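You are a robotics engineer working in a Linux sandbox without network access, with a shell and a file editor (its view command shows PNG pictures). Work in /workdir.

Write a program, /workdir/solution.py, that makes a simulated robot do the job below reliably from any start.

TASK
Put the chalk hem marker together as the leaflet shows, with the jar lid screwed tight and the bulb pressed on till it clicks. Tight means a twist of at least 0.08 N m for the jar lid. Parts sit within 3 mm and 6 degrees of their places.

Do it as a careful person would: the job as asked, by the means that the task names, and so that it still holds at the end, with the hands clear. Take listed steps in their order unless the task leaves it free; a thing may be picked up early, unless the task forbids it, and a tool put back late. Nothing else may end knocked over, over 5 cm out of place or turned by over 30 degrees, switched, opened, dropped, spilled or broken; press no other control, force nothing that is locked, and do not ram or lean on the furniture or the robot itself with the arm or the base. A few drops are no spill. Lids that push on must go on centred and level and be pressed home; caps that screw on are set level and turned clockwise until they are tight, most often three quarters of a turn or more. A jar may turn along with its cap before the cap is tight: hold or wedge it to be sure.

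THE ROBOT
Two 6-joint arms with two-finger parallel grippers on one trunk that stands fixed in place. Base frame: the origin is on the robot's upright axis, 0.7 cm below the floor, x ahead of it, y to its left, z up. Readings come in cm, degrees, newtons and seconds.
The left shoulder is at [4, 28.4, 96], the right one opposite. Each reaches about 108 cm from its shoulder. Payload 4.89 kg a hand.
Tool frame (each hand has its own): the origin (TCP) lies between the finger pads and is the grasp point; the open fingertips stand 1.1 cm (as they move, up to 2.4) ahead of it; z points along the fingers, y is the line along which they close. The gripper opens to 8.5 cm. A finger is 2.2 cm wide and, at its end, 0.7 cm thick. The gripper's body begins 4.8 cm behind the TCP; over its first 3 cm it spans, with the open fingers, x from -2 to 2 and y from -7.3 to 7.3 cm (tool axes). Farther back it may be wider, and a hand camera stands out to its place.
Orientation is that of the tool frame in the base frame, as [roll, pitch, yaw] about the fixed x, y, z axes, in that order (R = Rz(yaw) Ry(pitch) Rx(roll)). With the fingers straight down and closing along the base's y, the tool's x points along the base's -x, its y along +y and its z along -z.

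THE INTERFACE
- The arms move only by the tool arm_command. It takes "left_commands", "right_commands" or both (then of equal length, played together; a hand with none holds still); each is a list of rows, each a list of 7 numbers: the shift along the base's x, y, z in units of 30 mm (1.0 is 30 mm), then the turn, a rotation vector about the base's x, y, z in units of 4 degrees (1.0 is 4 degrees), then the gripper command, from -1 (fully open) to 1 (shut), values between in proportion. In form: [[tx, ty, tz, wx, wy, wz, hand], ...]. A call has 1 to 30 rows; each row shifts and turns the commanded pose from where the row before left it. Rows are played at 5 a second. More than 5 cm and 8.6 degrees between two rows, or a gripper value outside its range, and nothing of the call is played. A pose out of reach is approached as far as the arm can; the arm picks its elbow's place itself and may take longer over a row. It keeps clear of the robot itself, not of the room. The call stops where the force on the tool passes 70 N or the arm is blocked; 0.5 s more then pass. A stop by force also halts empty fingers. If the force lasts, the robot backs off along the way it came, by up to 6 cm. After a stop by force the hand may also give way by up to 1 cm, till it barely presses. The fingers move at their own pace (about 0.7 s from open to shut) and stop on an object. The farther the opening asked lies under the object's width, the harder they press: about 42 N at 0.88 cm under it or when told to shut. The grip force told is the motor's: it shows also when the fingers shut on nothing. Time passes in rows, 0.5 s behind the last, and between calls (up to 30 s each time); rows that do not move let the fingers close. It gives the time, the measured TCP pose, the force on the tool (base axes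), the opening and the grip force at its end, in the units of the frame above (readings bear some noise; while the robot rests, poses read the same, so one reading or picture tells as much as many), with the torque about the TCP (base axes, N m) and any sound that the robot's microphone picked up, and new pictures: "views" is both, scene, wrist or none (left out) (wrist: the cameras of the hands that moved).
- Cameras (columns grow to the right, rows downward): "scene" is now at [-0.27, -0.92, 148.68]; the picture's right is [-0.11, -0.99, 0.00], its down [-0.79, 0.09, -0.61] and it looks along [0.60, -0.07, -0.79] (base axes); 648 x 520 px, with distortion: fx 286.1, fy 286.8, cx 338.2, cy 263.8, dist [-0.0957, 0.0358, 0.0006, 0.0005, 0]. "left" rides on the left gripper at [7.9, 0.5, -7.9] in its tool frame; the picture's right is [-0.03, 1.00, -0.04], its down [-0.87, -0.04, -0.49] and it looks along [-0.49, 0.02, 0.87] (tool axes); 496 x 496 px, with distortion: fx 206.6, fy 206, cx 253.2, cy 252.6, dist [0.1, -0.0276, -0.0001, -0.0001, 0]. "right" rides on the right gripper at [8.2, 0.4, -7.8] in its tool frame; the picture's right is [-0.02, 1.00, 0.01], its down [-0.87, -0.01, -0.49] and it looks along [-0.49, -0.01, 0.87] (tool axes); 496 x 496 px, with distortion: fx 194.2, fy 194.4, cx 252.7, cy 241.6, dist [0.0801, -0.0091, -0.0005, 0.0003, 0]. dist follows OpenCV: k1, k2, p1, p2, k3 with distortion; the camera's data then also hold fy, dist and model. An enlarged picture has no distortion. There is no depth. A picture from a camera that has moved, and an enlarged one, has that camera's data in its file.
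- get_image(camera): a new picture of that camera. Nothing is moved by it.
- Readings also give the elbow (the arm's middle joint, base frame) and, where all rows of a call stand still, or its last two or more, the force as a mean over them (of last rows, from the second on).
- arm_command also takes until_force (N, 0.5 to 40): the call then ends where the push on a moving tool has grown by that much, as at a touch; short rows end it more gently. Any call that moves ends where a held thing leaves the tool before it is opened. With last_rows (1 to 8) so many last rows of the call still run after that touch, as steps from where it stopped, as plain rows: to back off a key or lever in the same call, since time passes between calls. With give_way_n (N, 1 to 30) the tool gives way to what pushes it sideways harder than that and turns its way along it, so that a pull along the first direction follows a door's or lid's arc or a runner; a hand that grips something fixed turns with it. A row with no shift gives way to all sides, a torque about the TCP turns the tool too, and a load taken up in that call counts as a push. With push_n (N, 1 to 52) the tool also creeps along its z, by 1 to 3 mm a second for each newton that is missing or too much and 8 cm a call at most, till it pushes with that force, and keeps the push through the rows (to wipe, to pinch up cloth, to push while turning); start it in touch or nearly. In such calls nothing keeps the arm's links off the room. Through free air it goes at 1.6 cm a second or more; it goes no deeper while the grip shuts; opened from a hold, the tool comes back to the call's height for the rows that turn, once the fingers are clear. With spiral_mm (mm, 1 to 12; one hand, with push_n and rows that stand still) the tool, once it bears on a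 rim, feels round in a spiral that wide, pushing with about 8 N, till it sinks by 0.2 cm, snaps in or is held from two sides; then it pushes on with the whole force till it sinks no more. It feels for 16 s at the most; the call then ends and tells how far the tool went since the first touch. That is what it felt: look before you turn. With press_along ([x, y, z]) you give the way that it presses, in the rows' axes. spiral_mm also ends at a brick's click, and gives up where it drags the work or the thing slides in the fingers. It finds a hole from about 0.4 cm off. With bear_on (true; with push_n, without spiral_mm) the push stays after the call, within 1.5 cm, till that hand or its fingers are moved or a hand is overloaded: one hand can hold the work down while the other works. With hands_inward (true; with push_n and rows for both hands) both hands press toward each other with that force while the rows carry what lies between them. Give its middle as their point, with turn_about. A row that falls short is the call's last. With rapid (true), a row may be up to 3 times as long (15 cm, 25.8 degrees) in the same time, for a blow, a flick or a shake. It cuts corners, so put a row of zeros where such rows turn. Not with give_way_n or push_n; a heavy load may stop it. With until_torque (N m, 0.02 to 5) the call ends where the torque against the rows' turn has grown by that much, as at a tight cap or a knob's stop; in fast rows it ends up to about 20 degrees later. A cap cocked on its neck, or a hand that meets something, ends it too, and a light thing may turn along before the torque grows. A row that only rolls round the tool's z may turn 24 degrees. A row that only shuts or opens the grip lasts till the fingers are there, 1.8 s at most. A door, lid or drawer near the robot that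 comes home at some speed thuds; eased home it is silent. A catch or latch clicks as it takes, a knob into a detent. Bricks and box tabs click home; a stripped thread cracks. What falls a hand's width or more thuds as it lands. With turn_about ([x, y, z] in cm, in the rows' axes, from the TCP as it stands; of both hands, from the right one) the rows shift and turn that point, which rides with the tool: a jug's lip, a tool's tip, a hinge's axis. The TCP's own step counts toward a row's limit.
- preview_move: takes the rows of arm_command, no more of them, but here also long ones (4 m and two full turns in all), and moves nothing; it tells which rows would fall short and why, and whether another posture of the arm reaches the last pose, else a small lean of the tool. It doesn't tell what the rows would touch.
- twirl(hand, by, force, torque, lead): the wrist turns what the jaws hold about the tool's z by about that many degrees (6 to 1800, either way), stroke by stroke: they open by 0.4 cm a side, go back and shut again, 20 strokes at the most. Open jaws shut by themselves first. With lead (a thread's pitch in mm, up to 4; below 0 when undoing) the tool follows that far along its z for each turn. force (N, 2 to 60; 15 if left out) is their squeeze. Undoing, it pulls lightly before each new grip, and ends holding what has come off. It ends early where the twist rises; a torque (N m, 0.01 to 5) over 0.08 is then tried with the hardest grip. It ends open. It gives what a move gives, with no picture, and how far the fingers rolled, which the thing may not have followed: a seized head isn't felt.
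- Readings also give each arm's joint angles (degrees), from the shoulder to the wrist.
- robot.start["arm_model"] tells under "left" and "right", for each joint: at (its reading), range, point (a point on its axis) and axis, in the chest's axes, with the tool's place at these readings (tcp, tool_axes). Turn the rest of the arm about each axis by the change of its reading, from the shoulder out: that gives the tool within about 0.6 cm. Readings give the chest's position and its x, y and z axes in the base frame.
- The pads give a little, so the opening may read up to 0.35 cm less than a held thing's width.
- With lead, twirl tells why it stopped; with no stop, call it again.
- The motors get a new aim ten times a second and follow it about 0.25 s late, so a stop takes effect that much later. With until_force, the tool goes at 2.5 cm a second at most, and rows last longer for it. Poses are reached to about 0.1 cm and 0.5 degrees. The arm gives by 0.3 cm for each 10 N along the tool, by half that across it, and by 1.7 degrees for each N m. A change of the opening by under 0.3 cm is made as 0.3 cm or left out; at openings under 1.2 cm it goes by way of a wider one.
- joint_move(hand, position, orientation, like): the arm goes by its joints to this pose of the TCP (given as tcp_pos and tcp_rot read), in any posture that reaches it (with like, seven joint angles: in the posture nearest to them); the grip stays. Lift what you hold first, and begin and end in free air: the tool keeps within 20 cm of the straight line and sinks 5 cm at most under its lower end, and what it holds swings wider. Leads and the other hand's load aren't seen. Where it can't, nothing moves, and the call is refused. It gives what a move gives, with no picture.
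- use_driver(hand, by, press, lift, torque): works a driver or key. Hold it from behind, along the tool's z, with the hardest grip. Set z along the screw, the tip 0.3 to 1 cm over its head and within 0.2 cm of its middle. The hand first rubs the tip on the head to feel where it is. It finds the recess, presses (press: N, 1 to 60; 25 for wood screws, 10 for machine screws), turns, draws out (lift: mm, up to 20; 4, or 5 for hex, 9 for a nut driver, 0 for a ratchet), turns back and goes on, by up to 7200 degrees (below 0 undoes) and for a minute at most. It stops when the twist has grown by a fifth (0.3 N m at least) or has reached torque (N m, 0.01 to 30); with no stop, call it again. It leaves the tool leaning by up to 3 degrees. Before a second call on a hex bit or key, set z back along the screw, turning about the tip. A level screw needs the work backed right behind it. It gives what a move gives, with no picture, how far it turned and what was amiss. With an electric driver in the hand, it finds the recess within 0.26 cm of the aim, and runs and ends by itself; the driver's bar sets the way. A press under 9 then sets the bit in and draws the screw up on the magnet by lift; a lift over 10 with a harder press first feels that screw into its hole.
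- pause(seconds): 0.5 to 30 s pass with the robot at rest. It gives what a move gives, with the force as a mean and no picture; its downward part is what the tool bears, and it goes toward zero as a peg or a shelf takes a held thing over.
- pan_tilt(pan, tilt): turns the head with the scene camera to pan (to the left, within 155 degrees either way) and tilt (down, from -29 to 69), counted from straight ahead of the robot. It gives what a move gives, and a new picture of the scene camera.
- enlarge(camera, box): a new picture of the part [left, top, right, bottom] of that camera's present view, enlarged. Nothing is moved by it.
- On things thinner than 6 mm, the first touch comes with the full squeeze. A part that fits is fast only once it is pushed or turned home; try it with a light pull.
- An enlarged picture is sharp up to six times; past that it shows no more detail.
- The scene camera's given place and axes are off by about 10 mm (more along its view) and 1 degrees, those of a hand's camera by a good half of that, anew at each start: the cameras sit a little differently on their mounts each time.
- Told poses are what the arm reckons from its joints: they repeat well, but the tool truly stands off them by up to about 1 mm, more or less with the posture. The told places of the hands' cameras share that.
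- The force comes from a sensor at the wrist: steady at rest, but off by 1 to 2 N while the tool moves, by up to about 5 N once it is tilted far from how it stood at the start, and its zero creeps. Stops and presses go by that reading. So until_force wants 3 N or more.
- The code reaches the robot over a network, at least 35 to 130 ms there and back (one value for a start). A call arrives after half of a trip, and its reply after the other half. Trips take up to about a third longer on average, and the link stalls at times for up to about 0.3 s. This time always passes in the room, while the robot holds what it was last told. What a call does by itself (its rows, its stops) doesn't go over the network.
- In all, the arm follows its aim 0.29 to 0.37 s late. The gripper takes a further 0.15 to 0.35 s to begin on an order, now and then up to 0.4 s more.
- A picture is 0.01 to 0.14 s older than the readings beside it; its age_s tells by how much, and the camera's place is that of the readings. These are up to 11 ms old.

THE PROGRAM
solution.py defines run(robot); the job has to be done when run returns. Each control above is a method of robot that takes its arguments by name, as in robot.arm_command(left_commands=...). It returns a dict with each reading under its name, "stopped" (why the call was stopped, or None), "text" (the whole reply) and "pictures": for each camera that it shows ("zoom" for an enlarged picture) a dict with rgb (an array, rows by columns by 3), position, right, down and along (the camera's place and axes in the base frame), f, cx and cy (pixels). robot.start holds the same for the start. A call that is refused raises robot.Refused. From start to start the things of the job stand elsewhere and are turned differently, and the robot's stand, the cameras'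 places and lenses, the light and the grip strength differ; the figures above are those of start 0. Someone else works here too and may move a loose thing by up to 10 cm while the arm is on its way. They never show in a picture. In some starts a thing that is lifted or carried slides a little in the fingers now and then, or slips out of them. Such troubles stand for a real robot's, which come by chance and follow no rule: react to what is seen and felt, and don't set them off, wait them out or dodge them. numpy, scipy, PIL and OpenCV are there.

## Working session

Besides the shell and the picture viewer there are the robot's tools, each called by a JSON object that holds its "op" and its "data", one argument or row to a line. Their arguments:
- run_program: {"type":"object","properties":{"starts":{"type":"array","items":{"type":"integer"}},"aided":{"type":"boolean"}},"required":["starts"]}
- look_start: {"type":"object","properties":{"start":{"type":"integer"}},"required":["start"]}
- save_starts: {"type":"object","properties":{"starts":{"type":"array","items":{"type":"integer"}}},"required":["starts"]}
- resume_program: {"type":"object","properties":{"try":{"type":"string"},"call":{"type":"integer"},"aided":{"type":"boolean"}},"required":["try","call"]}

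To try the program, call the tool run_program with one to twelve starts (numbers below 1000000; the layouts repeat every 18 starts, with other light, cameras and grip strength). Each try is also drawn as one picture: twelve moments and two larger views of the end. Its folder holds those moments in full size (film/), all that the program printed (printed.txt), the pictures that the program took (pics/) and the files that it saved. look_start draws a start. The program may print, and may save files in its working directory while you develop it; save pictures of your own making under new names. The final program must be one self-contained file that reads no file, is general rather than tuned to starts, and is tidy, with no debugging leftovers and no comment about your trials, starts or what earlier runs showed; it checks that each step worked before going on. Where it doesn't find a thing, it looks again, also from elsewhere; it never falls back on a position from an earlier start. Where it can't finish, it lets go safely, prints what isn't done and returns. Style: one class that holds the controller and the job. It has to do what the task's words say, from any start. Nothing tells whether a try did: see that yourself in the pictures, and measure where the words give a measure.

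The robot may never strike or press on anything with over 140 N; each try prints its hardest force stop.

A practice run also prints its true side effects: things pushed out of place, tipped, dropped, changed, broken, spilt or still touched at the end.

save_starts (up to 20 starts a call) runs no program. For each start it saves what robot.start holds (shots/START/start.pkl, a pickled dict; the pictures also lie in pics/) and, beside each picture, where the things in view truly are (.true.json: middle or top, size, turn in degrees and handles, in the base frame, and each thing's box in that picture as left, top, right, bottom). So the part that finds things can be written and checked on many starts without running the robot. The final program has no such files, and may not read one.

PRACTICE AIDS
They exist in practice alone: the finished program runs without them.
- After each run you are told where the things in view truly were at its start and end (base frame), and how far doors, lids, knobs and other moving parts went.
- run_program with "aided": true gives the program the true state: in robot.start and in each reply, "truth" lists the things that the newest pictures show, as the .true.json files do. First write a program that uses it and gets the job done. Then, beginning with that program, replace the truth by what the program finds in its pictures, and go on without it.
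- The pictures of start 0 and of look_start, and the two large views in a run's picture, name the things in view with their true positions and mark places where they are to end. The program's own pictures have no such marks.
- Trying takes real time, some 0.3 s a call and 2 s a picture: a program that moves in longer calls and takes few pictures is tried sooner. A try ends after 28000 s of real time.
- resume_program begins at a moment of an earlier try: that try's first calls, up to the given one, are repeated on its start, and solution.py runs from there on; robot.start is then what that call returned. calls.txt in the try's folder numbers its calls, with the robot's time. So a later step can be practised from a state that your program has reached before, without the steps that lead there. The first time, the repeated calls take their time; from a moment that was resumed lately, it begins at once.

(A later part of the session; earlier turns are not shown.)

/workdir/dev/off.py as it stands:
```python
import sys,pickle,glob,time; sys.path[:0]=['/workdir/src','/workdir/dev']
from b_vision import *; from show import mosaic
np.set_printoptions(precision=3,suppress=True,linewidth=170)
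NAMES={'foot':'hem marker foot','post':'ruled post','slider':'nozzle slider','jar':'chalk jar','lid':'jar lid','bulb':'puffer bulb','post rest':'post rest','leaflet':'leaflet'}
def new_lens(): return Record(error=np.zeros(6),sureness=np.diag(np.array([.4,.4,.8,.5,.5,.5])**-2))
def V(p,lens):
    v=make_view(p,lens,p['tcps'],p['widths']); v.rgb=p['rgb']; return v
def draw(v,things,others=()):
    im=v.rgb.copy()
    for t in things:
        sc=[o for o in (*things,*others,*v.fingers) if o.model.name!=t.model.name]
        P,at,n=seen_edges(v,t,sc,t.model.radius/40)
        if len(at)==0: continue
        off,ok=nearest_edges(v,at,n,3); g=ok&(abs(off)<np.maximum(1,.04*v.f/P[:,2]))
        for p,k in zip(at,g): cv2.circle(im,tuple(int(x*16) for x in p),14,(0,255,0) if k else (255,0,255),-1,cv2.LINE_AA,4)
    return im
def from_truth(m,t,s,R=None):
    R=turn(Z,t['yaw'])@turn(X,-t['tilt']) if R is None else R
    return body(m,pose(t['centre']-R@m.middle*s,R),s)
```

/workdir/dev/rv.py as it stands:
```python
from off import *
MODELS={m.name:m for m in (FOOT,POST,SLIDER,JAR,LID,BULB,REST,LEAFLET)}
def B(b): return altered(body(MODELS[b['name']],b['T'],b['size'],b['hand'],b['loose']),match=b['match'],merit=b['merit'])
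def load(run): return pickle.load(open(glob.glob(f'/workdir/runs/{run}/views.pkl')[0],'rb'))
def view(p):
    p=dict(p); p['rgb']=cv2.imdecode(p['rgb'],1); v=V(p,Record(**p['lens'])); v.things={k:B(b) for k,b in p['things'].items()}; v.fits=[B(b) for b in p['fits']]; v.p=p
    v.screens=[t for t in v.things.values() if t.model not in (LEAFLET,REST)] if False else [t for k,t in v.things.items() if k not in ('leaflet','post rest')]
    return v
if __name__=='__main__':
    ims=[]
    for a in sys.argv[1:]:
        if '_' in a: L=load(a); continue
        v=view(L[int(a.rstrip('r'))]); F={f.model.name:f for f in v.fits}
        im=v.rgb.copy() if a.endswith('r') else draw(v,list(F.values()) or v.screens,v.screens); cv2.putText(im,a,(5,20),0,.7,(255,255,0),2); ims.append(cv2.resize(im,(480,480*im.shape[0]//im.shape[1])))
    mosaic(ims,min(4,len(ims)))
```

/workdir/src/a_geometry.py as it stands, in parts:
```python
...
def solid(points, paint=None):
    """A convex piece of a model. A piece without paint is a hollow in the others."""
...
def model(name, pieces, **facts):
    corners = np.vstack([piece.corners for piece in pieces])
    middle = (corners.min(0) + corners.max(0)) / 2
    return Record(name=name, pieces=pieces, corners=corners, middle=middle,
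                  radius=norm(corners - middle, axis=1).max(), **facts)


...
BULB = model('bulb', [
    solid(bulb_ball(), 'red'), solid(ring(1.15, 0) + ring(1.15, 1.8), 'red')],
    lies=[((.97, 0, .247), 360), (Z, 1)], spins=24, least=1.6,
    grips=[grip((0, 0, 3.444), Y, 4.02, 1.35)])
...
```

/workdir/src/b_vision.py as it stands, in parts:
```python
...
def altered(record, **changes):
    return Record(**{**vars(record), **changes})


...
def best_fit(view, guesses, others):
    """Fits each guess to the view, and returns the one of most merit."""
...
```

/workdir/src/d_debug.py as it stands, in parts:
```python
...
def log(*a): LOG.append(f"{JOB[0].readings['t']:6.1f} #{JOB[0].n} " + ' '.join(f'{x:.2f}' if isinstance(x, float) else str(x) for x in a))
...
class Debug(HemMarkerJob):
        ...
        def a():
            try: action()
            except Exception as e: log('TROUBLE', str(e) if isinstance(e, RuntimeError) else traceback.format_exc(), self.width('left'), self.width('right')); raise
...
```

{"op": "run_program", "data": {
  "starts": [108,111,112,117],
  "aided": true
}}

```text
start 108: the program ran to its end; ended at 816 s after 362 calls; force stops 0; side effects: none; picture: runs/014_start108/film.png
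truly, at the start (base frame, cm): hem marker foot middle [77.8, -5.7, 77.3], turned -7.0 degrees; ruled post middle [46.7, 12.9, 75.6], turned -58.0 degrees; nozzle slider middle [67.9, -18.5, 76.1], turned -67.0 degrees; chalk jar middle [59.4, -9.3, 77.2], turned -166.0 degrees; jar lid middle [51.3, -0.8, 75.9], turned -57.0 degrees; puffer bulb middle [83.5, -26.2, 76.6], turned -70.0 degrees; post rest middle [53.4, 12.0, 75.5], turned -54.0 degrees; leaflet middle [94.5, 15.1, 88.0], turned -49.0 degrees; black crepe swatch middle [85.6, -40.5, 76.4], turned -26.0 degrees
truly, at the end (base frame, cm): hem marker foot middle [77.8, -5.7, 77.3], turned -7.0 degrees; ruled post middle [74.7, -5.3, 85.9], turned -7.0 degrees; nozzle slider middle [79.2, -5.7, 90.7], turned -6.0 degrees; chalk jar middle [81.0, -5.9, 92.1], turned 174.0 degrees; jar lid middle [81.1, -5.9, 94.9], turned -65.0 degrees; puffer bulb middle [54.0, -16.4, 76.5], turned -140.0 degrees
Trouble: the pictures of the post do not agree.
Trouble: the pictures of the post do not agree.
Trouble: the pictures of the post do not agree.
The post is on the foot.
The slider is on the post.
The jar is on the slider.
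The lid is tight at 0.14 N m.
The lid is on the jar.
Trouble: the bulb does not go in.
Trouble: the bulb is not seen on the lid.
Not done: bulb
t 815.6 views 107 calls 362 cpu 90

start 111: the program ran to its end; ended at 752 s after 338 calls; force stops 0; side effects: none; picture: runs/014_start111/film.png
truly, at the start (base frame, cm): hem marker foot middle [67.5, -15.6, 75.7], turned -174.0 degrees; ruled post middle [62.3, -4.7, 75.5], turned -67.0 degrees; nozzle slider middle [57.1, -45.7, 74.6], turned -92.0 degrees; chalk jar middle [76.3, -37.5, 75.6], turned 105.0 degrees; jar lid middle [51.8, -14.4, 74.4], turned -179.0 degrees; puffer bulb middle [64.4, -28.9, 75.0], turned 89.0 degrees; post rest middle [65.4, -4.9, 74.1], turned -72.0 degrees; black crepe swatch middle [60.9, -68.0, 75.0], turned -57.0 degrees; green satin swatch middle [73.4, -59.9, 75.0], turned -57.0 degrees
truly, at the end (base frame, cm): hem marker foot middle [67.5, -15.6, 75.7], turned -174.0 degrees; ruled post middle [70.5, -15.3, 83.9], turned -174.0 degrees; nozzle slider middle [66.2, -15.7, 88.4], turned -174.0 degrees; chalk jar middle [64.5, -15.9, 89.7], turned 94.0 degrees; jar lid middle [64.5, -15.9, 92.4], turned 20.0 degrees; puffer bulb middle [64.4, -28.9, 75.0], turned 89.0 degrees
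The post is on the foot.
The slider is on the post.
The jar is on the slider.
Trouble: the lid slipped out of the fingers.
Trouble: the lid is not where it was.
The lid is tight at 0.16 N m.
The lid is on the jar.
Trouble: the pictures of the bulb do not agree.
Trouble: the pictures of the bulb do not agree.
Trouble: the pictures of the bulb do not agree.
Not done: bulb
t 751.1 views 118 calls 338 cpu 134

start 112: the program ran to its end; ended at 509 s after 233 calls; force stops 0; side effects: none; picture: runs/014_start112/film.png
truly, at the start (base frame, cm): hem marker foot middle [62.6, -35.8, 75.7], turned 9.0 degrees; ruled post middle [62.8, -20.8, 75.4], turned -61.0 degrees; nozzle slider middle [42.7, -69.6, 74.5], turned -69.0 degrees; chalk jar middle [48.8, -45.7, 75.6], turned 61.0 degrees; jar lid middle [60.1, -66.6, 74.4], turned 174.0 degrees; puffer bulb middle [59.6, -60.2, 75.0], turned -124.0 degrees; black crepe swatch middle [43.6, -83.1, 74.9], turned -82.0 degrees; post rest middle [63.5, -21.9, 74.0], turned -65.0 degrees; green satin swatch middle [57.9, -81.0, 74.9], turned -82.0 degrees; card rest middle [53.8, -86.0, 73.9], turned -82.0 degrees; grey wool swatch middle [46.8, -91.5, 74.9], turned -82.0 degrees; red satin swatch middle [61.1, -89.3, 74.9], turned -82.0 degrees
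truly, at the end (base frame, cm): hem marker foot middle [62.5, -35.7, 75.7], turned 8.0 degrees; ruled post middle [59.5, -36.1, 83.9], turned -172.0 degrees; nozzle slider middle [63.9, -35.5, 88.5], turned 8.0 degrees; chalk jar middle [65.5, -35.3, 89.9], turned 8.0 degrees; jar lid middle [65.6, -35.2, 92.6], turned 47.0 degrees; puffer bulb middle [65.7, -35.2, 95.6], turned 180.0 degrees
The post is on the foot.
The slider is on the post.
The jar is on the slider.
The lid is tight at 0.15 N m.
The lid is on the jar.
The bulb is on the lid.
t 508.8 views 79 calls 233 cpu 70

start 117: the program ran to its end; ended at 518 s after 301 calls; force stops 0; side effects: hem lid on the floor; picture: runs/014_start117/film.png
truly, at the start (base frame, cm): hem marker foot middle [68.4, 2.4, 76.2], turned 114.0 degrees; ruled post middle [54.0, 10.2, 74.6], turned -58.0 degrees; nozzle slider middle [99.6, -8.7, 75.0], turned 82.0 degrees; chalk jar middle [64.2, -14.8, 76.1], turned -93.0 degrees; jar lid middle [80.8, 5.7, 74.9], turned -2.0 degrees; puffer bulb middle [85.9, -17.6, 75.5], turned -93.0 degrees; black crepe swatch middle [85.9, -37.4, 75.3], turned -40.0 degrees; post rest middle [54.8, 16.8, 74.5], turned -66.0 degrees; green satin swatch middle [94.9, -26.5, 75.3], turned -40.0 degrees; card rest middle [95.1, -32.8, 74.4], turned -40.0 degrees; grey wool swatch middle [93.6, -41.3, 75.3], turned -40.0 degrees; leaflet middle [93.0, 23.1, 86.2], turned -66.0 degrees; red satin swatch middle [102.6, -30.4, 75.3], turned -40.0 degrees
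truly, at the end (base frame, cm): hem marker foot middle [68.4, 2.4, 76.2], turned 114.0 degrees; ruled post middle [69.7, -0.4, 84.6], turned -66.0 degrees; nozzle slider middle [67.8, 3.7, 89.2], turned 114.0 degrees; chalk jar middle [67.1, 5.2, 90.6], turned -66.0 degrees; jar lid middle [-27.6, 93.2, 1.4], turned -108.0 degrees; puffer bulb middle [85.9, -17.6, 75.5], turned -93.0 degrees
Trouble: the post slipped out of the fingers.
The post is on the foot.
The slider is on the post.
Trouble: the jar is not where it was.
The jar is on the slider.
Trouble: the lid slipped out of the fingers.
Trouble: the lid is nowhere to be seen.
Trouble: the lid is nowhere to be seen.
Not done: lid, bulb
t 517.6 views 138 calls 301 cpu 109
```

```bash
cd /workdir && cat > dev/tr.sh <<'EOF'
#!/bin/bash
# tr.sh run before after [nth]
grep -v "  note" /workdir/runs/$1/log.txt | cut -c1-210 | sed "s/the row's line, as far along as the tool got/STOP/; s/arm_command //" > /tmp/l.txt
for n in $(grep -n TROUBLE /tmp/l.txt | cut -d: -f1 | sed -n "${4:-1,99}p"); do sed -n "$((n-$2)),$((n+$3))p" /tmp/l.txt; echo; done
EOF
chmod +x dev/tr.sh; dev/tr.sh 014_start117 7 0 1,3; dev/tr.sh 014_start111 7 12 1; dev/tr.sh 014_start111 12 0 3
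```

```text
  74.8 #44   track v32 post merit 2.44 match 0.87 [53.89 10.11 74.65] up [-0.03  1.    0.04] err [-0.11 -0.09  0.05] tilt 88.0/88 yaw 122.3/-58.0
  74.8 #44   identify v32 post merit 2.50 match 0.93 [53.89 10.13 74.65] up [-0.    1.    0.03] err [-0.11 -0.07  0.05] tilt 88.0/88 yaw 122.4/-58.0
  74.8 #44   plan left direct cost 8.74 4.64 3.10 tcp [ 0.   -2.04 10.41] x [ 0.   -0.5  -0.87] lean 28 60 open 2.47 0.2s
  79.5 #47   track v33 post merit 2.46 match 0.93 [54.04 10.22 74.79] up [0.01 1.   0.04] err [0.04 0.02 0.19] tilt 87.9/88 yaw 122.4/-58.0
  79.5 #47   plan left direct cost 7.76 4.70 3.06 tcp [ 0.    1.56 10.14] x [ 0.    0.5  -0.87] lean 28 60 open 2.47 0.2s
  84.3 #49     {'until_force': 6}   [54.36 10.32 76.45] F [0.4, 1.4, 2.4] M [-0.07, -0.05, 0.1] w 2.43   
  89.1 #52     {} l; the commanded pose is now the measured one  [54.33 10.34 80.45] F [-0.3, 1.3, 1.5] M [-0.09, -0.08, 0.09] w 0.00 above 3.74 aside 24.53  
  89.1 #52 TROUBLE the post slipped out of the fingers 0.00 8.53

 269.6 #142   track v58 bulb merit 2.30 match 0.98 [ 86.74 -17.97  74.81] up [0.96 0.   0.27] err [ 0.84 -0.37 -0.69] tilt 74.1/76 yaw -90.2/-93.0
 269.6 #142 take jar cpu 64
 269.6 #142   plan left direct cost 2.69 1.15 1.51 tcp [0.   0.   4.42] x [-1.  0.  0.] lean 2 2 open 4.90 0.3s
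 280.0 #145   track v61 jar merit 2.07 match 0.92 [ 63.99 -14.81  76.23] up [-0.  0.  1.] err [-0.21 -0.01  0.13] tilt 0.2/0 yaw 87.1/-93.0
 280.0 #145   identify v61 jar merit 2.08 match 0.93 [ 63.99 -14.81  76.24] up [-0. -0.  1.] err [-0.21 -0.01  0.14] tilt 0.2/0 yaw -2.9/-93.0
 280.0 #145   plan left direct cost 2.40 0.75 1.63 tcp [0.   0.   4.42] x [-1.  0.  0.] lean 0 2 open 4.90 0.3s
 284.6 #148   track v62 jar merit 0.18 match 0.06 [ 62.74 -14.69  76.5 ] up [0.01 0.01 1.  ] err [-5.16  4.01  0.4 ] tilt 0.9/0 yaw 99.0/-88.0
 284.6 #148 TROUBLE the jar is not where it was 4.97 5.72

 398.9 #212   best_fit v88 lid merit 1.50 match 0.92 [-0.05 -0.01  1.41] up [ 0.  0. -1.] err [-0.11 -0.04 -0.01] tilt 1.3/2 yaw 23.9/-41.0
 398.9 #212   track v88 lid merit 1.50 match 0.91 [-0.06 -0.    1.42] up [ 0.01  0.   -1.  ] err [-0.12 -0.04 -0.02] tilt 1.3/2 yaw 23.9/-41.0
 398.9 #212   track v88 jar merit 1.97 match 0.87 [67.08  5.18 90.75] up [-0.03 -0.01  1.  ] err [-0.02 -0.02  0.15] tilt 1.5/2 yaw 113.7/-66.0
 401.7 #214   best_fit v89 lid merit 1.36 match 0.88 [-0.04 -0.    1.75] up [ 0.  0. -1.] err [-0.17 -0.1   0.06] tilt 1.2/2 yaw 23.9/-43.0
 401.7 #214   track v89 lid merit 1.42 match 0.90 [-0.11 -0.01  1.83] up [ 0.01  0.   -1.  ] err [-0.23 -0.12 -0.02] tilt 1.3/2 yaw 23.9/-43.0
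 401.7 #214   track v89 jar merit 1.69 match 0.82 [67.06  5.18 90.74] up [-0.03 -0.01  1.  ] err [-0.04 -0.02  0.14] tilt 1.5/2 yaw 114.4/-66.0
 403.3 #215     {} l; the commanded pose is now the measured one  [66.96  5.35 97.35] F [-0.1, 2.0, -0.1] M [-0.31, 0.0, 0.0] w 0.00 above 2.14 aside 0.05  
 403.3 #215 TROUBLE the lid slipped out of the fingers 0.00 8.53

 287.8 #145   identify v54 lid merit 2.01 match 0.94 [ 51.8  -14.38  74.25] up [0.03 0.02 1.  ] err [-0.    0.02 -0.15] tilt 2.0/0 yaw -6.1/-179.0
 287.8 #145   plan left direct cost 1.40 0.41 0.99 tcp [0.  0.  2.6] x [ 1. -0.  0.] lean 2 1 open 4.91 1.6s
 294.2 #148   track v55 lid merit 1.95 match 0.93 [ 51.9  -14.47  74.29] up [ 0.02 -0.02  1.  ] err [ 0.1  -0.07 -0.11] tilt 1.7/0 yaw 15.1/-179.0
 294.2 #148   plan left direct cost 1.44 0.39 1.06 tcp [0.  0.  2.6] x [ 1. -0.  0.] lean 1 1 open 4.91 1.6s
 300.7 #150     {'until_force': 6}   [ 51.87 -14.41  75.9 ] F [0.0, 0.5, -0.2] M [-0.04, 0.02, 0.0] w 4.88   
 305.9 #153 line_up lid  cpu 67
 308.7 #154     {} l; the commanded pose is now the measured one ['heard: thud'] [ 53.79 -14.04 102.96] F [-0.6, 0.5, -0.3] M [-0.07, -0.06, 0.0] w 0.00 above 9.14 aside 10.62  
 308.7 #154 TROUBLE the lid slipped out of the fingers 0.00 4.84
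 308.7 #154 let_go   cpu 67
 317.8 #157 take_stock cpu 67
 317.8 #158   track v56 jar merit 1.82 match 0.91 [ 64.82 -15.85  89.29] up [-0.02 -0.    1.  ] err [ 0.32 -0.05 -0.41] tilt 1.0/2 yaw -176.8/95.0
 317.8 #159   track v57 lid merit 0.93 match 0.42 [ 64.68 -15.5   91.54] up [ 0.05 -0.01  1.  ] err [ 5.68  0.6  16.64] tilt 2.9/85 yaw -172.2/97.0
 317.8 #159 review cpu 68
 317.8 #160   track v58 foot merit 1.67 match 0.83 [ 68.14 -15.69  74.85] up [0.01 0.   1.  ] err [ 0.64 -0.09 -0.85] tilt 0.6/0 yaw -174.1/-174.0
 317.8 #160   track v58 lid merit 0.92 match 0.40 [ 53.91 -13.6  100.43] up [-0.02  0.09  1.  ] err [-5.09  2.5  25.53] tilt 5.5/85 yaw 167.4/97.0
 317.8 #160 locate lid  cpu 68
 317.8 #162   identify v60 lid merit 1.35 match 0.72 [ 58.75 -16.12  73.68] up [ 1.    0.02 -0.09] err [-0.25 -0.02 -1.22] tilt 95.1/85 yaw -172.9/97.0
 317.8 #164   identify v62 lid merit 1.03 match 0.71 [ 56.24 -14.86  93.37] up [ 0.7  -0.03 -0.72] err [-2.76  1.24 18.47] tilt 135.8/85 yaw -176.8/97.0
 317.8 #166   identify v64 lid merit 1.30 match 0.52 [ 59.95 -16.27  73.32] up [ 0.06 -0.04  1.  ] err [ 0.95 -0.17 -1.58] tilt 4.2/85 yaw -2.3/97.0
 326.7 #170   identify v66 lid merit 1.31 match 0.54 [ 58.87 -15.97  74.67] up [ 0.05 -0.05  1.  ] err [-0.13  0.13 -0.23] tilt 4.3/85 yaw -2.6/97.0

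 620.5 #268   track v93 bulb merit 2.31 match 0.96 [ 64.31 -28.83  74.91] up [ 0.97 -0.03  0.25] err [-0.09  0.07 -0.09] tilt 75.7/75 yaw 45.8/89.0
 620.5 #268   plan right direct cost 3.24 0.94 2.30 tcp [0.64 0.   4.1 ] x [ 0.71  0.   -0.71] lean 31 45 open 5.63 0.6s
 624.6 #271   track v94 bulb merit 2.25 match 0.94 [ 64.38 -28.65  74.78] up [ 0.97 -0.04  0.25] err [-0.02  0.25 -0.22] tilt 75.7/75 yaw 48.6/89.0
 624.6 #271   identify v94 bulb merit 2.26 match 0.94 [ 64.38 -28.65  74.79] up [0.97 0.01 0.25] err [-0.02  0.25 -0.21] tilt 75.4/75 yaw 36.2/89.0
 624.6 #271   plan right direct cost 3.29 1.00 2.29 tcp [0.64 0.   4.1 ] x [ 0.71  0.   -0.71] lean 31 45 open 5.63 0.5s
 629.4 #274   track v95 bulb merit 2.30 match 0.96 [ 64.32 -28.78  74.9 ] up [ 0.97 -0.06  0.25] err [-0.08  0.12 -0.1 ] tilt 75.7/75 yaw 51.8/89.0
 629.4 #274   plan right direct cost 3.24 0.94 2.30 tcp [0.64 0.   4.1 ] x [ 0.71  0.   -0.71] lean 31 46 open 5.63 0.6s
 634.0 #277   track v96 bulb merit 2.26 match 0.94 [ 64.41 -28.68  74.77] up [ 0.97 -0.05  0.25] err [ 0.01  0.22 -0.23] tilt 75.7/75 yaw 50.3/89.0
 634.0 #277   identify v96 bulb merit 2.25 match 0.94 [ 64.41 -28.68  74.78] up [0.97 0.01 0.25] err [ 0.01  0.22 -0.22] tilt 75.5/75 yaw 35.5/89.0
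 634.0 #277   plan right direct cost 3.28 1.00 2.29 tcp [0.64 0.   4.1 ] x [ 0.71  0.   -0.71] lean 31 45 open 5.63 0.5s
 638.8 #280   track v97 bulb merit 2.30 match 0.95 [ 64.32 -28.78  74.9 ] up [ 0.97 -0.06  0.25] err [-0.08  0.12 -0.1 ] tilt 75.7/75 yaw 51.9/89.0
 638.8 #280   plan right direct cost 3.24 0.94 2.30 tcp [0.64 0.   4.1 ] x [ 0.71  0.   -0.71] lean 31 46 open 5.63 0.6s
 638.8 #280 TROUBLE the pictures of the bulb do not agree 4.95 5.63
```

```bash
cd /workdir && dev/tr.sh 014_start108 6 0 1; dev/tr.sh 014_start108 40 0 4 | cut -c1-170;  dev/tr.sh 014_start108 28 0 5| cut -c1-170
```

```text
 117.4 #54   track v30 post merit 2.27 match 0.92 [46.65 12.89 75.61] up [-0.01  1.    0.04] err [-0.05 -0.01  0.01] tilt 87.5/88 yaw 121.8/-58.0
 117.4 #54   plan left direct cost 8.55 5.43 2.12 tcp [ 0.    1.66 11.15] x [ 0.    0.71 -0.71] lean 42 45 open 3.42 0.1s
 129.9 #58   track v31 post merit 2.21 match 0.91 [46.68 12.9  75.69] up [-0.03  1.    0.05] err [-0.02  0.    0.09] tilt 87.1/88 yaw 121.7/-58.0
 129.9 #58   plan right direct cost 8.49 2.75 3.74 tcp [ 0.   -2.38 10.86] x [ 0.   -0.5  -0.87] lean 27 60 open 3.42 0.1s
 142.4 #62   track v32 post merit 2.26 match 0.91 [46.72 12.93 75.62] up [-0.02  1.    0.03] err [0.02 0.03 0.02] tilt 88.4/88 yaw 121.8/-58.0
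 142.4 #62   plan left direct cost 8.61 5.48 2.12 tcp [ 0.    1.66 11.15] x [ 0.    0.71 -0.71] lean 43 45 open 3.42 0.1s
 142.4 #62 TROUBLE the pictures of the post do not agree 3.44 3.36

 636.9 #269 INSPECT lid aside 0.00 above -0.03 deg 0.44
 642.0 #270 review cpu 78
 642.0 #271   track v86 foot merit 2.03 match 0.93 [77.55 -5.7  77.61] up [-0.02 -0.01  1.  ] err [-0.25  0.    0.31] tilt 1.2/0 yaw -6.6/-7.0
 642.0 #271   track v86 bulb merit 2.01 match 0.89 [ 84.01 -26.5   76.33] up [ 0.97 -0.    0.25] err [ 0.51 -0.3  -0.27] tilt 75.7/76 yaw -70.4/-70.0
 642.0 #271 take bulb cpu 78
 642.0 #271   plan right direct cost 4.28 1.14 3.15 tcp [0.76 0.   4.07] x [ 0.5   0.   -0.87] lean 16 58 open 5.84 0.3s
 650.2 #274   track v87 bulb merit 2.29 match 0.94 [ 83.44 -26.27  76.52] up [0.97 0.   0.23] err [-0.06 -0.07 -0.08] tilt 76.5/76 yaw -70.7/-70.0
 650.2 #274   identify v87 bulb merit 2.28 match 0.94 [ 83.44 -26.27  76.52] up [0.97 0.   0.24] err [-0.06 -0.07 -0.08] tilt 76.4/76 yaw -70.8/-70.0
 650.2 #274   plan right direct cost 3.70 0.54 3.16 tcp [0.76 0.   4.07] x [ 0.5   0.   -0.87] lean 16 59 open 5.84 0.3s
 654.1 #277   track v88 bulb merit 2.31 match 0.97 [ 83.42 -26.21  76.6 ] up [0.97 0.02 0.24] err [-0.08 -0.01  0.  ] tilt 76.0/76 yaw -74.6/-70.0
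 654.1 #277   plan right direct cost 3.68 0.49 3.19 tcp [0.76 0.   4.07] x [ 0.5   0.   -0.87] lean 16 59 open 5.84 0.3s
 658.7 #279     {'until_force': 6}   [ 83.02 -25.41  77.61] F [-0.1, -1.8, 0.4] M [0.26, 0.01, 0.06] w 5.84   
 663.6 #282 line_up bulb  cpu 80
 674.0 #285   best_fit v89 bulb merit 1.01 match 0.39 [ 0.43 -0.11  1.33] up [-0.87 -0.   -0.5 ] err [ 0.09 -0.08  0.11] tilt 1.9/1 yaw -123.7/-127.0
 674.0 #285   track v89 bulb merit 1.25 match 0.53 [ 0.02 -0.24  2.06] up [-0.8  -0.   -0.61] err [0.67 0.55 0.09] tilt 7.0/1 yaw -124.0/-127.0
 674.0 #285   track v89 lid merit 1.70 match 0.91 [81.05 -6.26 94.89] up [-0.03  0.01  1.  ] err [ 0.05 -0.16 -0.01] tilt 1.8/2 yaw -7.6/-66.0
 677.4 #287   best_fit v90 bulb merit 1.09 match 0.38 [ 0.03 -0.2   2.03] up [-0.8  -0.   -0.61] err [ 0.63  0.6  -0.1 ] tilt 2.4/7 yaw -123.4/-126.0
 677.4 #287   track v90 bulb merit 1.15 match 0.43 [ 0.08 -0.21  1.97] up [-0.8  -0.   -0.59] err [ 0.59  0.53 -0.11] tilt 2.7/7 yaw -123.3/-126.0
 677.4 #287   track v90 lid merit 1.75 match 0.92 [80.95 -6.09 94.86] up [-0.04  0.02  1.  ] err [-0.05  0.01 -0.04] tilt 2.2/2 yaw -3.8/-66.0
 680.1 #289   best_fit v91 bulb merit 1.12 match 0.43 [-0.   -0.2   2.06] up [-0.8  -0.   -0.61] err [ 0.71  0.63 -0.09] tilt 1.8/7 yaw -124.9/-128.0
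 680.1 #289   track v91 bulb merit 1.89 match 0.90 [ 0.39 -0.01  1.27] up [-0.83 -0.01 -0.55] err [0.07 0.03 0.08] tilt 4.4/7 yaw -124.8/-128.0
 681.9 #291   best_fit v92 bulb merit 1.87 match 0.88 [ 0.39 -0.02  1.27] up [-0.84 -0.01 -0.55] err [0.   0.01 0.1 ] tilt 1.7/3 yaw -125.2/-129.0
 681.9 #291   track v92 bulb merit 1.90 match 0.92 [ 0.42 -0.03  1.23] up [-0.86 -0.01 -0.52] err [-0.02 -0.04  0.1 ] tilt 2.9/3 yaw -125.1/-129.0
 681.9 #291 sink bulb  cpu 83
 685.9 #293     {'until_force': 5}  STOP  [ 80.61  -7.07 100.22] F [0.5, -1.4, 2.2] M [0.09, -0.08, 0.07] w 4.05 above 1.07 aside 0.09  
 687.4 #294     {'until_force': 5}  STOP  [ 80.63  -7.15 100.21] F [1.0, -1.7, 2.2] M [0.13, -0.08, 0.1] w 4.05 above 1.05 aside 0.11  
 689.6 #295     {'push_n': 10}   [ 80.64  -7.07 100.12] F [2.3, -2.2, 9.9] M [0.13, -0.18, 0.03] w 4.05 above 0.97 aside 0.11  
 692.0 #297 line_up bulb  cpu 83
 693.5 #299   best_fit v93 bulb merit 1.90 match 0.89 [ 0.36 -0.05  1.26] up [-0.84 -0.01 -0.55] err [0.05 0.03 0.15] tilt 1.4/3 yaw -125.3/-129.0
 693.5 #299   track v93 bulb merit 1.89 match 0.91 [ 0.39 -0.06  1.22] up [-0.86 -0.01 -0.52] err [ 0.02 -0.01  0.14] tilt 3.0/3 yaw -125.2/-129.0
 693.5 #299   track v93 lid merit 1.80 match 0.94 [81.06 -6.24 94.91] up [-0.02  0.01  1.  ] err [ 0.06 -0.14  0.01] tilt 1.5/2 yaw -7.1/-66.0
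 696.5 #301   best_fit v94 bulb merit 1.88 match 0.90 [0.38 0.02 1.26] up [-0.84 -0.01 -0.55] err [0.09 0.03 0.13] tilt 1.8/3 yaw -126.2/-129.0
 696.5 #301   track v94 bulb merit 1.87 match 0.91 [0.41 0.03 1.23] up [-0.86 -0.01 -0.52] err [ 0.06 -0.    0.13] tilt 2.7/3 yaw -126.1/-129.0
 696.5 #301   track v94 lid merit 1.65 match 0.87 [80.98 -6.   94.81] up [-0.03  0.02  1.  ] err [-0.02  0.1  -0.09] tilt 1.9/2 yaw -11.0/-66.0
 698.8 #303   best_fit v95 bulb merit 1.88 match 0.89 [ 0.38 -0.03  1.24] up [-0.84 -0.01 -0.55] err [0.05 0.05 0.04] tilt 1.8/3 yaw -127.1/-130.0
 698.8 #303   track v95 bulb merit 1.90 match 0.92 [ 0.41 -0.04  1.21] up [-0.85 -0.01 -0.52] err [0.03 0.01 0.04] tilt 2.7/3 yaw -127.0/-130.0
 698.8 #303 sink bulb  cpu 84
 703.1 #305     {'until_force': 5}  STOP  [ 80.56  -7.03 100.22] F [-0.3, -2.1, 1.3] M [0.18, -0.13, 0.07] w 4.05 above 1.09 aside 0.05  
 704.4 #306     {'until_force': 5}  STOP  [ 80.62  -6.98 100.19] F [0.3, -2.1, 3.0] M [0.09, -0.05, 0.08] w 4.05 above 1.06 aside 0.08  
 706.7 #307     {'push_n': 10}   [ 80.62  -6.99 100.09] F [2.1, -2.5, 8.8] M [0.23, -0.23, 0.07] w 4.05 above 0.96 aside 0.12  
 707.7 #308 TROUBLE the bulb does not go in 3.44 4.05

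 733.9 #319 take bulb cpu 85
 733.9 #319   plan right direct cost 4.05 1.84 2.21 tcp [-0.62  0.    4.25] x [-0.71  0.   -0.71] lean 28 44 open 5.84 0.3s
 742.9 #322   track v99 bulb merit 2.29 match 0.95 [ 83.43 -26.31  76.51] up [0.97 0.01 0.24] err [ 0.03 -0.01 -0.09] tilt 76.0/75 yaw -71.3/-93.0
 742.9 #322   identify v99 bulb merit 2.27 match 0.95 [ 83.43 -26.31  76.51] up [ 0.97 -0.    0.24] err [ 0.03 -0.01 -0.09] tilt 76.2/75 yaw -67.1/-93.0
 742.9 #322   plan right direct cost 3.73 0.53 3.20 tcp [0.76 0.   4.07] x [ 0.5   0.   -0.87] lean 16 60 open 5.84 0.3s
 747.4 #325   track v100 bulb merit 2.30 match 0.96 [ 83.38 -26.26  76.61] up [ 0.97 -0.01  0.24] err [-0.02  0.04  0.01] tilt 75.9/75 yaw -65.1/-93.0
 747.4 #325   plan right direct cost 3.67 0.47 3.21 tcp [0.76 0.   4.07] x [ 0.5   0.   -0.87] lean 16 60 open 5.84 0.3s
 752.1 #327     {'until_force': 6}   [ 83.11 -25.49  77.59] F [-1.0, -1.0, -0.2] M [0.12, -0.14, 0.07] w 5.88   
 757.0 #330 line_up bulb  cpu 87
 767.0 #333   best_fit v101 bulb merit 0.96 match 0.35 [0.46 0.07 1.32] up [-0.87 -0.   -0.49] err [-0.09  0.07  0.07] tilt 1.4/2 yaw -112.1/-120.0
 767.0 #333   track v101 bulb merit 1.13 match 0.40 [0.15 0.14 1.76] up [-0.71  0.   -0.7 ] err [0.05 0.59 0.13] tilt 14.8/2 yaw -112.4/-120.0
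 767.0 #333   track v101 lid merit 1.72 match 0.90 [81.11 -6.12 94.83] up [-0.02  0.01  1.  ] err [ 0.11 -0.02 -0.07] tilt 1.4/2 yaw -4.0/-65.0
 770.8 #335   best_fit v102 bulb merit 1.21 match 0.47 [0.18 0.17 1.7 ] up [-0.71  0.   -0.7 ] err [0.08 0.58 0.04] tilt 1.8/15 yaw -112.1/-120.0
 770.8 #335   track v102 bulb merit 1.22 match 0.47 [0.18 0.18 1.76] up [-0.8  0.  -0.6] err [ 0.08  0.62 -0.  ] tilt 7.6/15 yaw -111.9/-120.0
 770.8 #335   track v102 lid merit 1.84 match 0.92 [80.97 -6.13 94.89] up [-0.03  0.01  1.  ] err [-0.03 -0.03 -0.01] tilt 1.9/2 yaw -7.3/-65.0
 772.6 #337   best_fit v103 bulb merit 1.52 match 0.62 [0.26 0.06 1.52] up [-0.71  0.   -0.7 ] err [0.14 0.38 0.1 ] tilt 1.9/16 yaw -112.3/-120.0
 772.6 #337   track v103 bulb merit 1.69 match 0.76 [ 0.31 -0.    1.46] up [-0.78 -0.   -0.62] err [0.17 0.28 0.1 ] tilt 6.6/16 yaw -112.1/-120.0
 772.6 #337 sink bulb  cpu 89
 776.5 #339     {'until_force': 5}  STOP  [ 80.84  -7.21 100.57] F [0.7, -0.8, 0.5] M [0.13, -0.05, 0.05] w 4.12 above 1.21 aside 0.06  
 778.0 #340     {'until_force': 5}  STOP  [ 80.86  -7.15 100.54] F [-0.6, -1.8, 1.3] M [0.17, -0.16, -0.02] w 4.12 above 1.18 aside 0.02  
 780.2 #341     {'push_n': 10}   [80.89 -7.21 99.3 ] F [2.1, -2.1, 9.3] M [0.15, -0.23, -0.04] w 4.12 above -0.05 aside 0.14  
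 783.5 #343     {'push_n': 18}   [80.91 -7.27 99.19] F [3.2, -2.4, 17.4] M [0.24, -0.15, 0.01] w 4.12 above -0.15 aside 0.19  
 786.7 #345     {'push_n': 26}   [80.91 -7.31 99.11] F [4.2, -2.1, 25.4] M [0.31, -0.17, 0.0] w 4.12 above -0.22 aside 0.22  
 790.0 #347     {'push_n': 34}   [80.92 -7.33 99.06] F [4.7, -2.5, 33.2] M [0.35, -0.23, -0.04] w 4.12 above -0.27 aside 0.27  
 793.3 #349     {'push_n': 43}   [80.96 -7.3  99.01] F [5.9, -2.1, 42.1] M [0.37, -0.25, -0.08] w 4.12 above -0.31 aside 0.29  
 796.5 #351     {'push_n': 52}   [81.04 -7.57 98.57] F [7.9, -8.7, 48.3] M [0.33, -0.36, -0.06] w 4.07 above -0.74 aside 0.55  
 797.6 #352 let_go   cpu 89
 800.6 #353     {}  ['heard: thud, thud'] [80.79 -7.56 99.04] F [0.0, -0.9, 0.1] M [0.04, -0.01, 0.05] w 5.80   
 805.8 #358 TROUBLE the bulb is not seen on the lid 3.44 5.80
```

```bash
cd /workdir && python dev/rv.py 014_start108 89 89r 90r 91 92 95r 101r 102r; grep -v "  note" runs/014_start112/log.txt | cut -c1-170 | sed "s/the row's line, as far along as the tool got/STOP/; s/arm_command //"| tail -n 22
```

```text
 443.6 #200   plan right direct cost 3.15 1.06 2.09 tcp [0.64 0.   4.1 ] x [ 0.71  0.   -0.71] lean 30 43 open 5.63 0.4s
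 448.3 #203   track v73 bulb merit 2.29 match 0.95 [ 59.16 -59.92  75.06] up [ 0.97 -0.01  0.25] err [0.06 0.08 0.06] tilt 75.4/75 yaw -116.6/-170.0
 448.3 #203   plan right direct cost 2.99 0.93 2.06 tcp [0.64 0.   4.1 ] x [ 0.71  0.   -0.71] lean 30 43 open 5.63 0.3s
 453.2 #205     {'until_force': 6}   [ 59.69 -59.11  76.05] F [0.0, -0.1, -0.8] M [-0.03, 0.02, -0.04] w 5.68   
 458.4 #208 line_up bulb  cpu 68
 468.3 #211   best_fit v74 bulb merit 0.87 match 0.27 [0.34 0.02 1.49] up [-0.71 -0.   -0.71] err [ 0.   -0.02  0.09] tilt 2.5/3 yaw -158.5/-178.0
 468.3 #211   track v74 bulb merit 0.93 match 0.33 [ 0.31 -0.01  1.53] up [-0.71 -0.   -0.71] err [ 0.06 -0.03  0.09] tilt 2.5/3 yaw -158.5/-178.0
 468.3 #211   track v74 lid merit 1.49 match 0.87 [ 65.45 -35.22  92.69] up [-0.01  0.03  1.  ] err [-0.15 -0.02  0.09] tilt 1.9/2 yaw 98.6/45.0
 472.1 #213   best_fit v75 bulb merit 0.93 match 0.29 [0.38 0.09 1.47] up [-0.71  0.   -0.71] err [-0.1   0.01  0.04] tilt 2.2/2 yaw -158.4/-178.0
 472.1 #213   track v75 bulb merit 0.97 match 0.30 [0.14 0.09 1.93] up [-0.63 -0.   -0.77] err [ 0.35  0.2  -0.13] tilt 3.8/2 yaw -158.5/-178.0
 472.1 #213   track v75 lid merit 1.67 match 0.91 [ 65.51 -35.2   92.65] up [-0.    0.03  1.  ] err [-0.09  0.    0.05] tilt 1.7/2 yaw 95.9/45.0
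 474.6 #215   best_fit v76 bulb merit 1.80 match 0.89 [0.37 0.   1.41] up [-0.71 -0.   -0.71] err [-0.08  0.04  0.12] tilt 1.4/2 yaw -160.2/180.0
 474.6 #215   track v76 bulb merit 1.81 match 0.90 [ 0.37 -0.    1.41] up [-0.72 -0.   -0.7 ] err [-0.08  0.03  0.12] tilt 2.4/2 yaw -160.2/180.0
 474.6 #215 sink bulb  cpu 70
 479.0 #217     {'until_force': 5}   [ 64.94 -35.43  97.55] F [-0.2, 1.3, 1.2] M [-0.2, 0.13, -0.1] w 3.89 above 0.58 aside 0.02  
 481.3 #218     {'until_force': 5}  STOP  [ 64.89 -35.37  97.05] F [0.2, 0.9, 2.4] M [-0.14, 0.1, -0.06] w 3.89 above 
 483.6 #219     {'push_n': 10}   [ 64.95 -35.41  96.95] F [1.1, 1.1, 8.7] M [-0.09, 0.05, -0.07] w 3.89 above -0.01 aside 0.08  
 487.0 #221     {'push_n': 18}   [ 64.98 -35.42  96.82] F [3.1, 2.1, 19.0] M [-0.08, -0.08, -0.14] w 3.89 above -0.14 aside 0.14  
 490.4 #223     {'push_n': 26}   [ 65.05 -35.38  96.71] F [5.3, 2.6, 25.0] M [-0.14, -0.16, -0.15] w 3.89 above -0.24 aside 0.25  
 493.9 #225     {'push_n': 34}  ['heard: snap'] [ 65.03 -35.41  96.65] F [6.9, 2.9, 32.6] M [0.01, 0.04, -0.11] w 3.89 above -0.30 aside 0.24  
 495.0 #226 let_go   cpu 70
 503.0 #232 INSPECT bulb aside 0.05 above -0.03 deg 0.66
```

View /tmp/a.png

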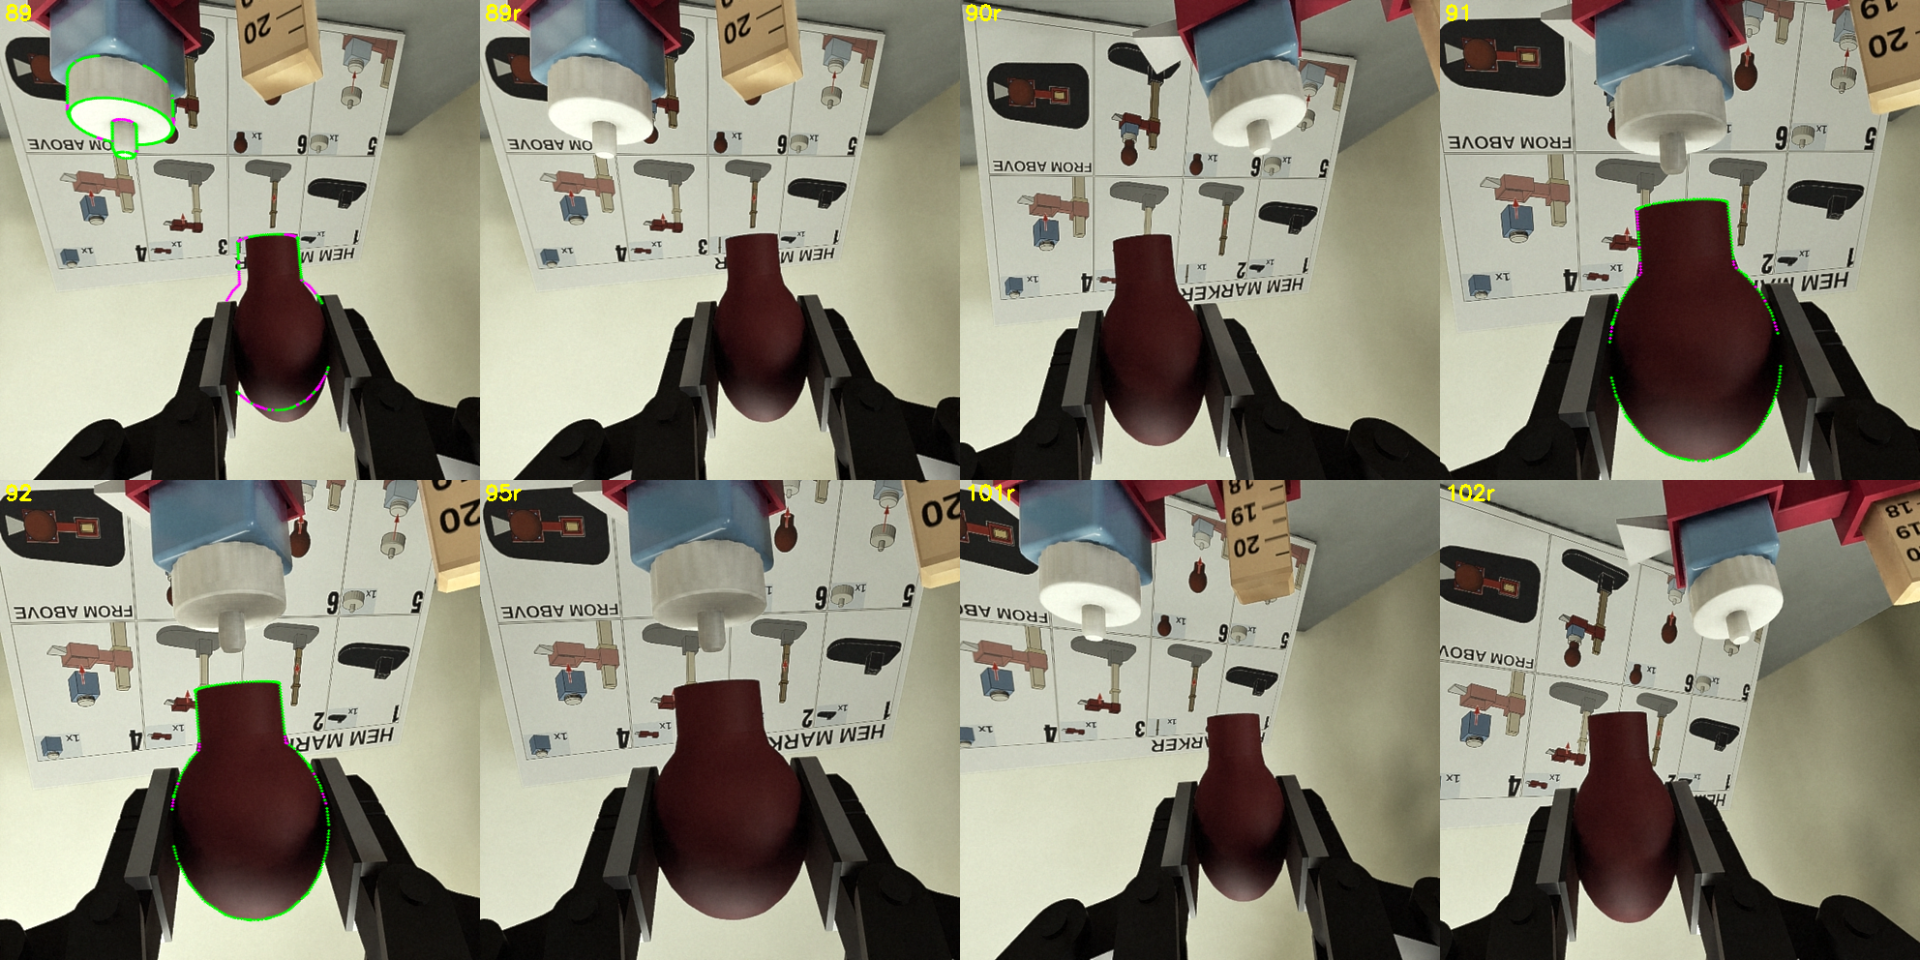

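```bash
cd /workdir/dev && cat > sq.py <<'EOF'
from rv import *
SNUG=[.15,.05,.15,.4,.5,.4,0]
for run,ks in (('014_start108',(89,90,91,92)),('014_start108',(101,102,103)),('014_start112',(74,75,76))):
    L=load(run); a=view(L[ks[0]]).things['bulb']
    for k in ks:
        v=view(L[k]); w=L[k]['widths'][a.hand]; r=w/(4.02*a.size); o=[]
        for sx,sz in ((1,1),(r**-.25,r**-.25),(r**-.5,1)):
            m=model('bulb',[solid(p.corners*(sx,min(r,1),sz),p.paint) for p in BULB.pieces])
            s=best_fit(v,[altered(a,model=m,loose=SNUG)],v.screens); o.append(f'{s.merit:.2f} {s.match:.2f} {(inv(a.T)@s.T)[:3,3].round(2)}')
        print(k,w,round(r,2),*o,sep=' | ')
EOF
python sq.py
```

```text
89 | 3.16 | 0.75 | 1.73 0.78 [ 0.05 -0.01  0.05] | 1.20 0.40 [-0.01  0.01  0.05] | 1.58 0.66 [-0.05 -0.01  0.05]
90 | 3.16 | 0.75 | 1.73 0.77 [ 0.04 -0.06  0.05] | 1.24 0.47 [ 0.02 -0.02  0.05] | 1.60 0.65 [-0.06 -0.06  0.05]
91 | 4.05 | 0.96 | 1.64 0.64 [ 0.12 -0.06  0.1 ] | 1.59 0.59 [ 0.04 -0.05  0.08] | 1.61 0.62 [ 0.11 -0.06  0.1 ]
92 | 4.05 | 0.96 | 1.63 0.65 [ 0.12 -0.04  0.1 ] | 1.53 0.54 [ 0.05 -0.04  0.09] | 1.62 0.64 [ 0.11 -0.04  0.1 ]
101 | 3.04 | 0.72 | 1.47 0.53 [-0.02  0.03  0.05] | 1.09 0.37 [-0.08  0.03  0.06] | 1.40 0.47 [-0.1   0.03  0.06]
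102 | 3.04 | 0.72 | 1.54 0.59 [-0.02  0.04  0.05] | 1.14 0.38 [-0.08  0.03  0.05] | 1.45 0.51 [-0.08  0.04  0.06]
103 | 3.84 | 0.91 | 1.63 0.66 [0.07 0.06 0.07] | 1.46 0.53 [-0.01  0.04 -0.01] | 1.59 0.66 [0.03 0.05 0.07]
74 | 3.0 | 0.74 | 1.78 0.86 [-0.02  0.04 -0.03] | 1.22 0.49 [-0.02  0.04 -0.01] | 1.72 0.81 [-0.08  0.04 -0.03]
75 | 3.0 | 0.74 | 1.81 0.89 [ 0.01  0.05 -0.06] | 1.18 0.44 [ 0.02  0.05 -0.03] | 1.80 0.88 [-0.06  0.05 -0.05]
76 | 3.8 | 0.94 | 1.65 0.70 [0.07 0.04 0.01] | 1.60 0.64 [-0.07  0.01 -0.04] | 1.65 0.69 [0.06 0.03 0.01]
```

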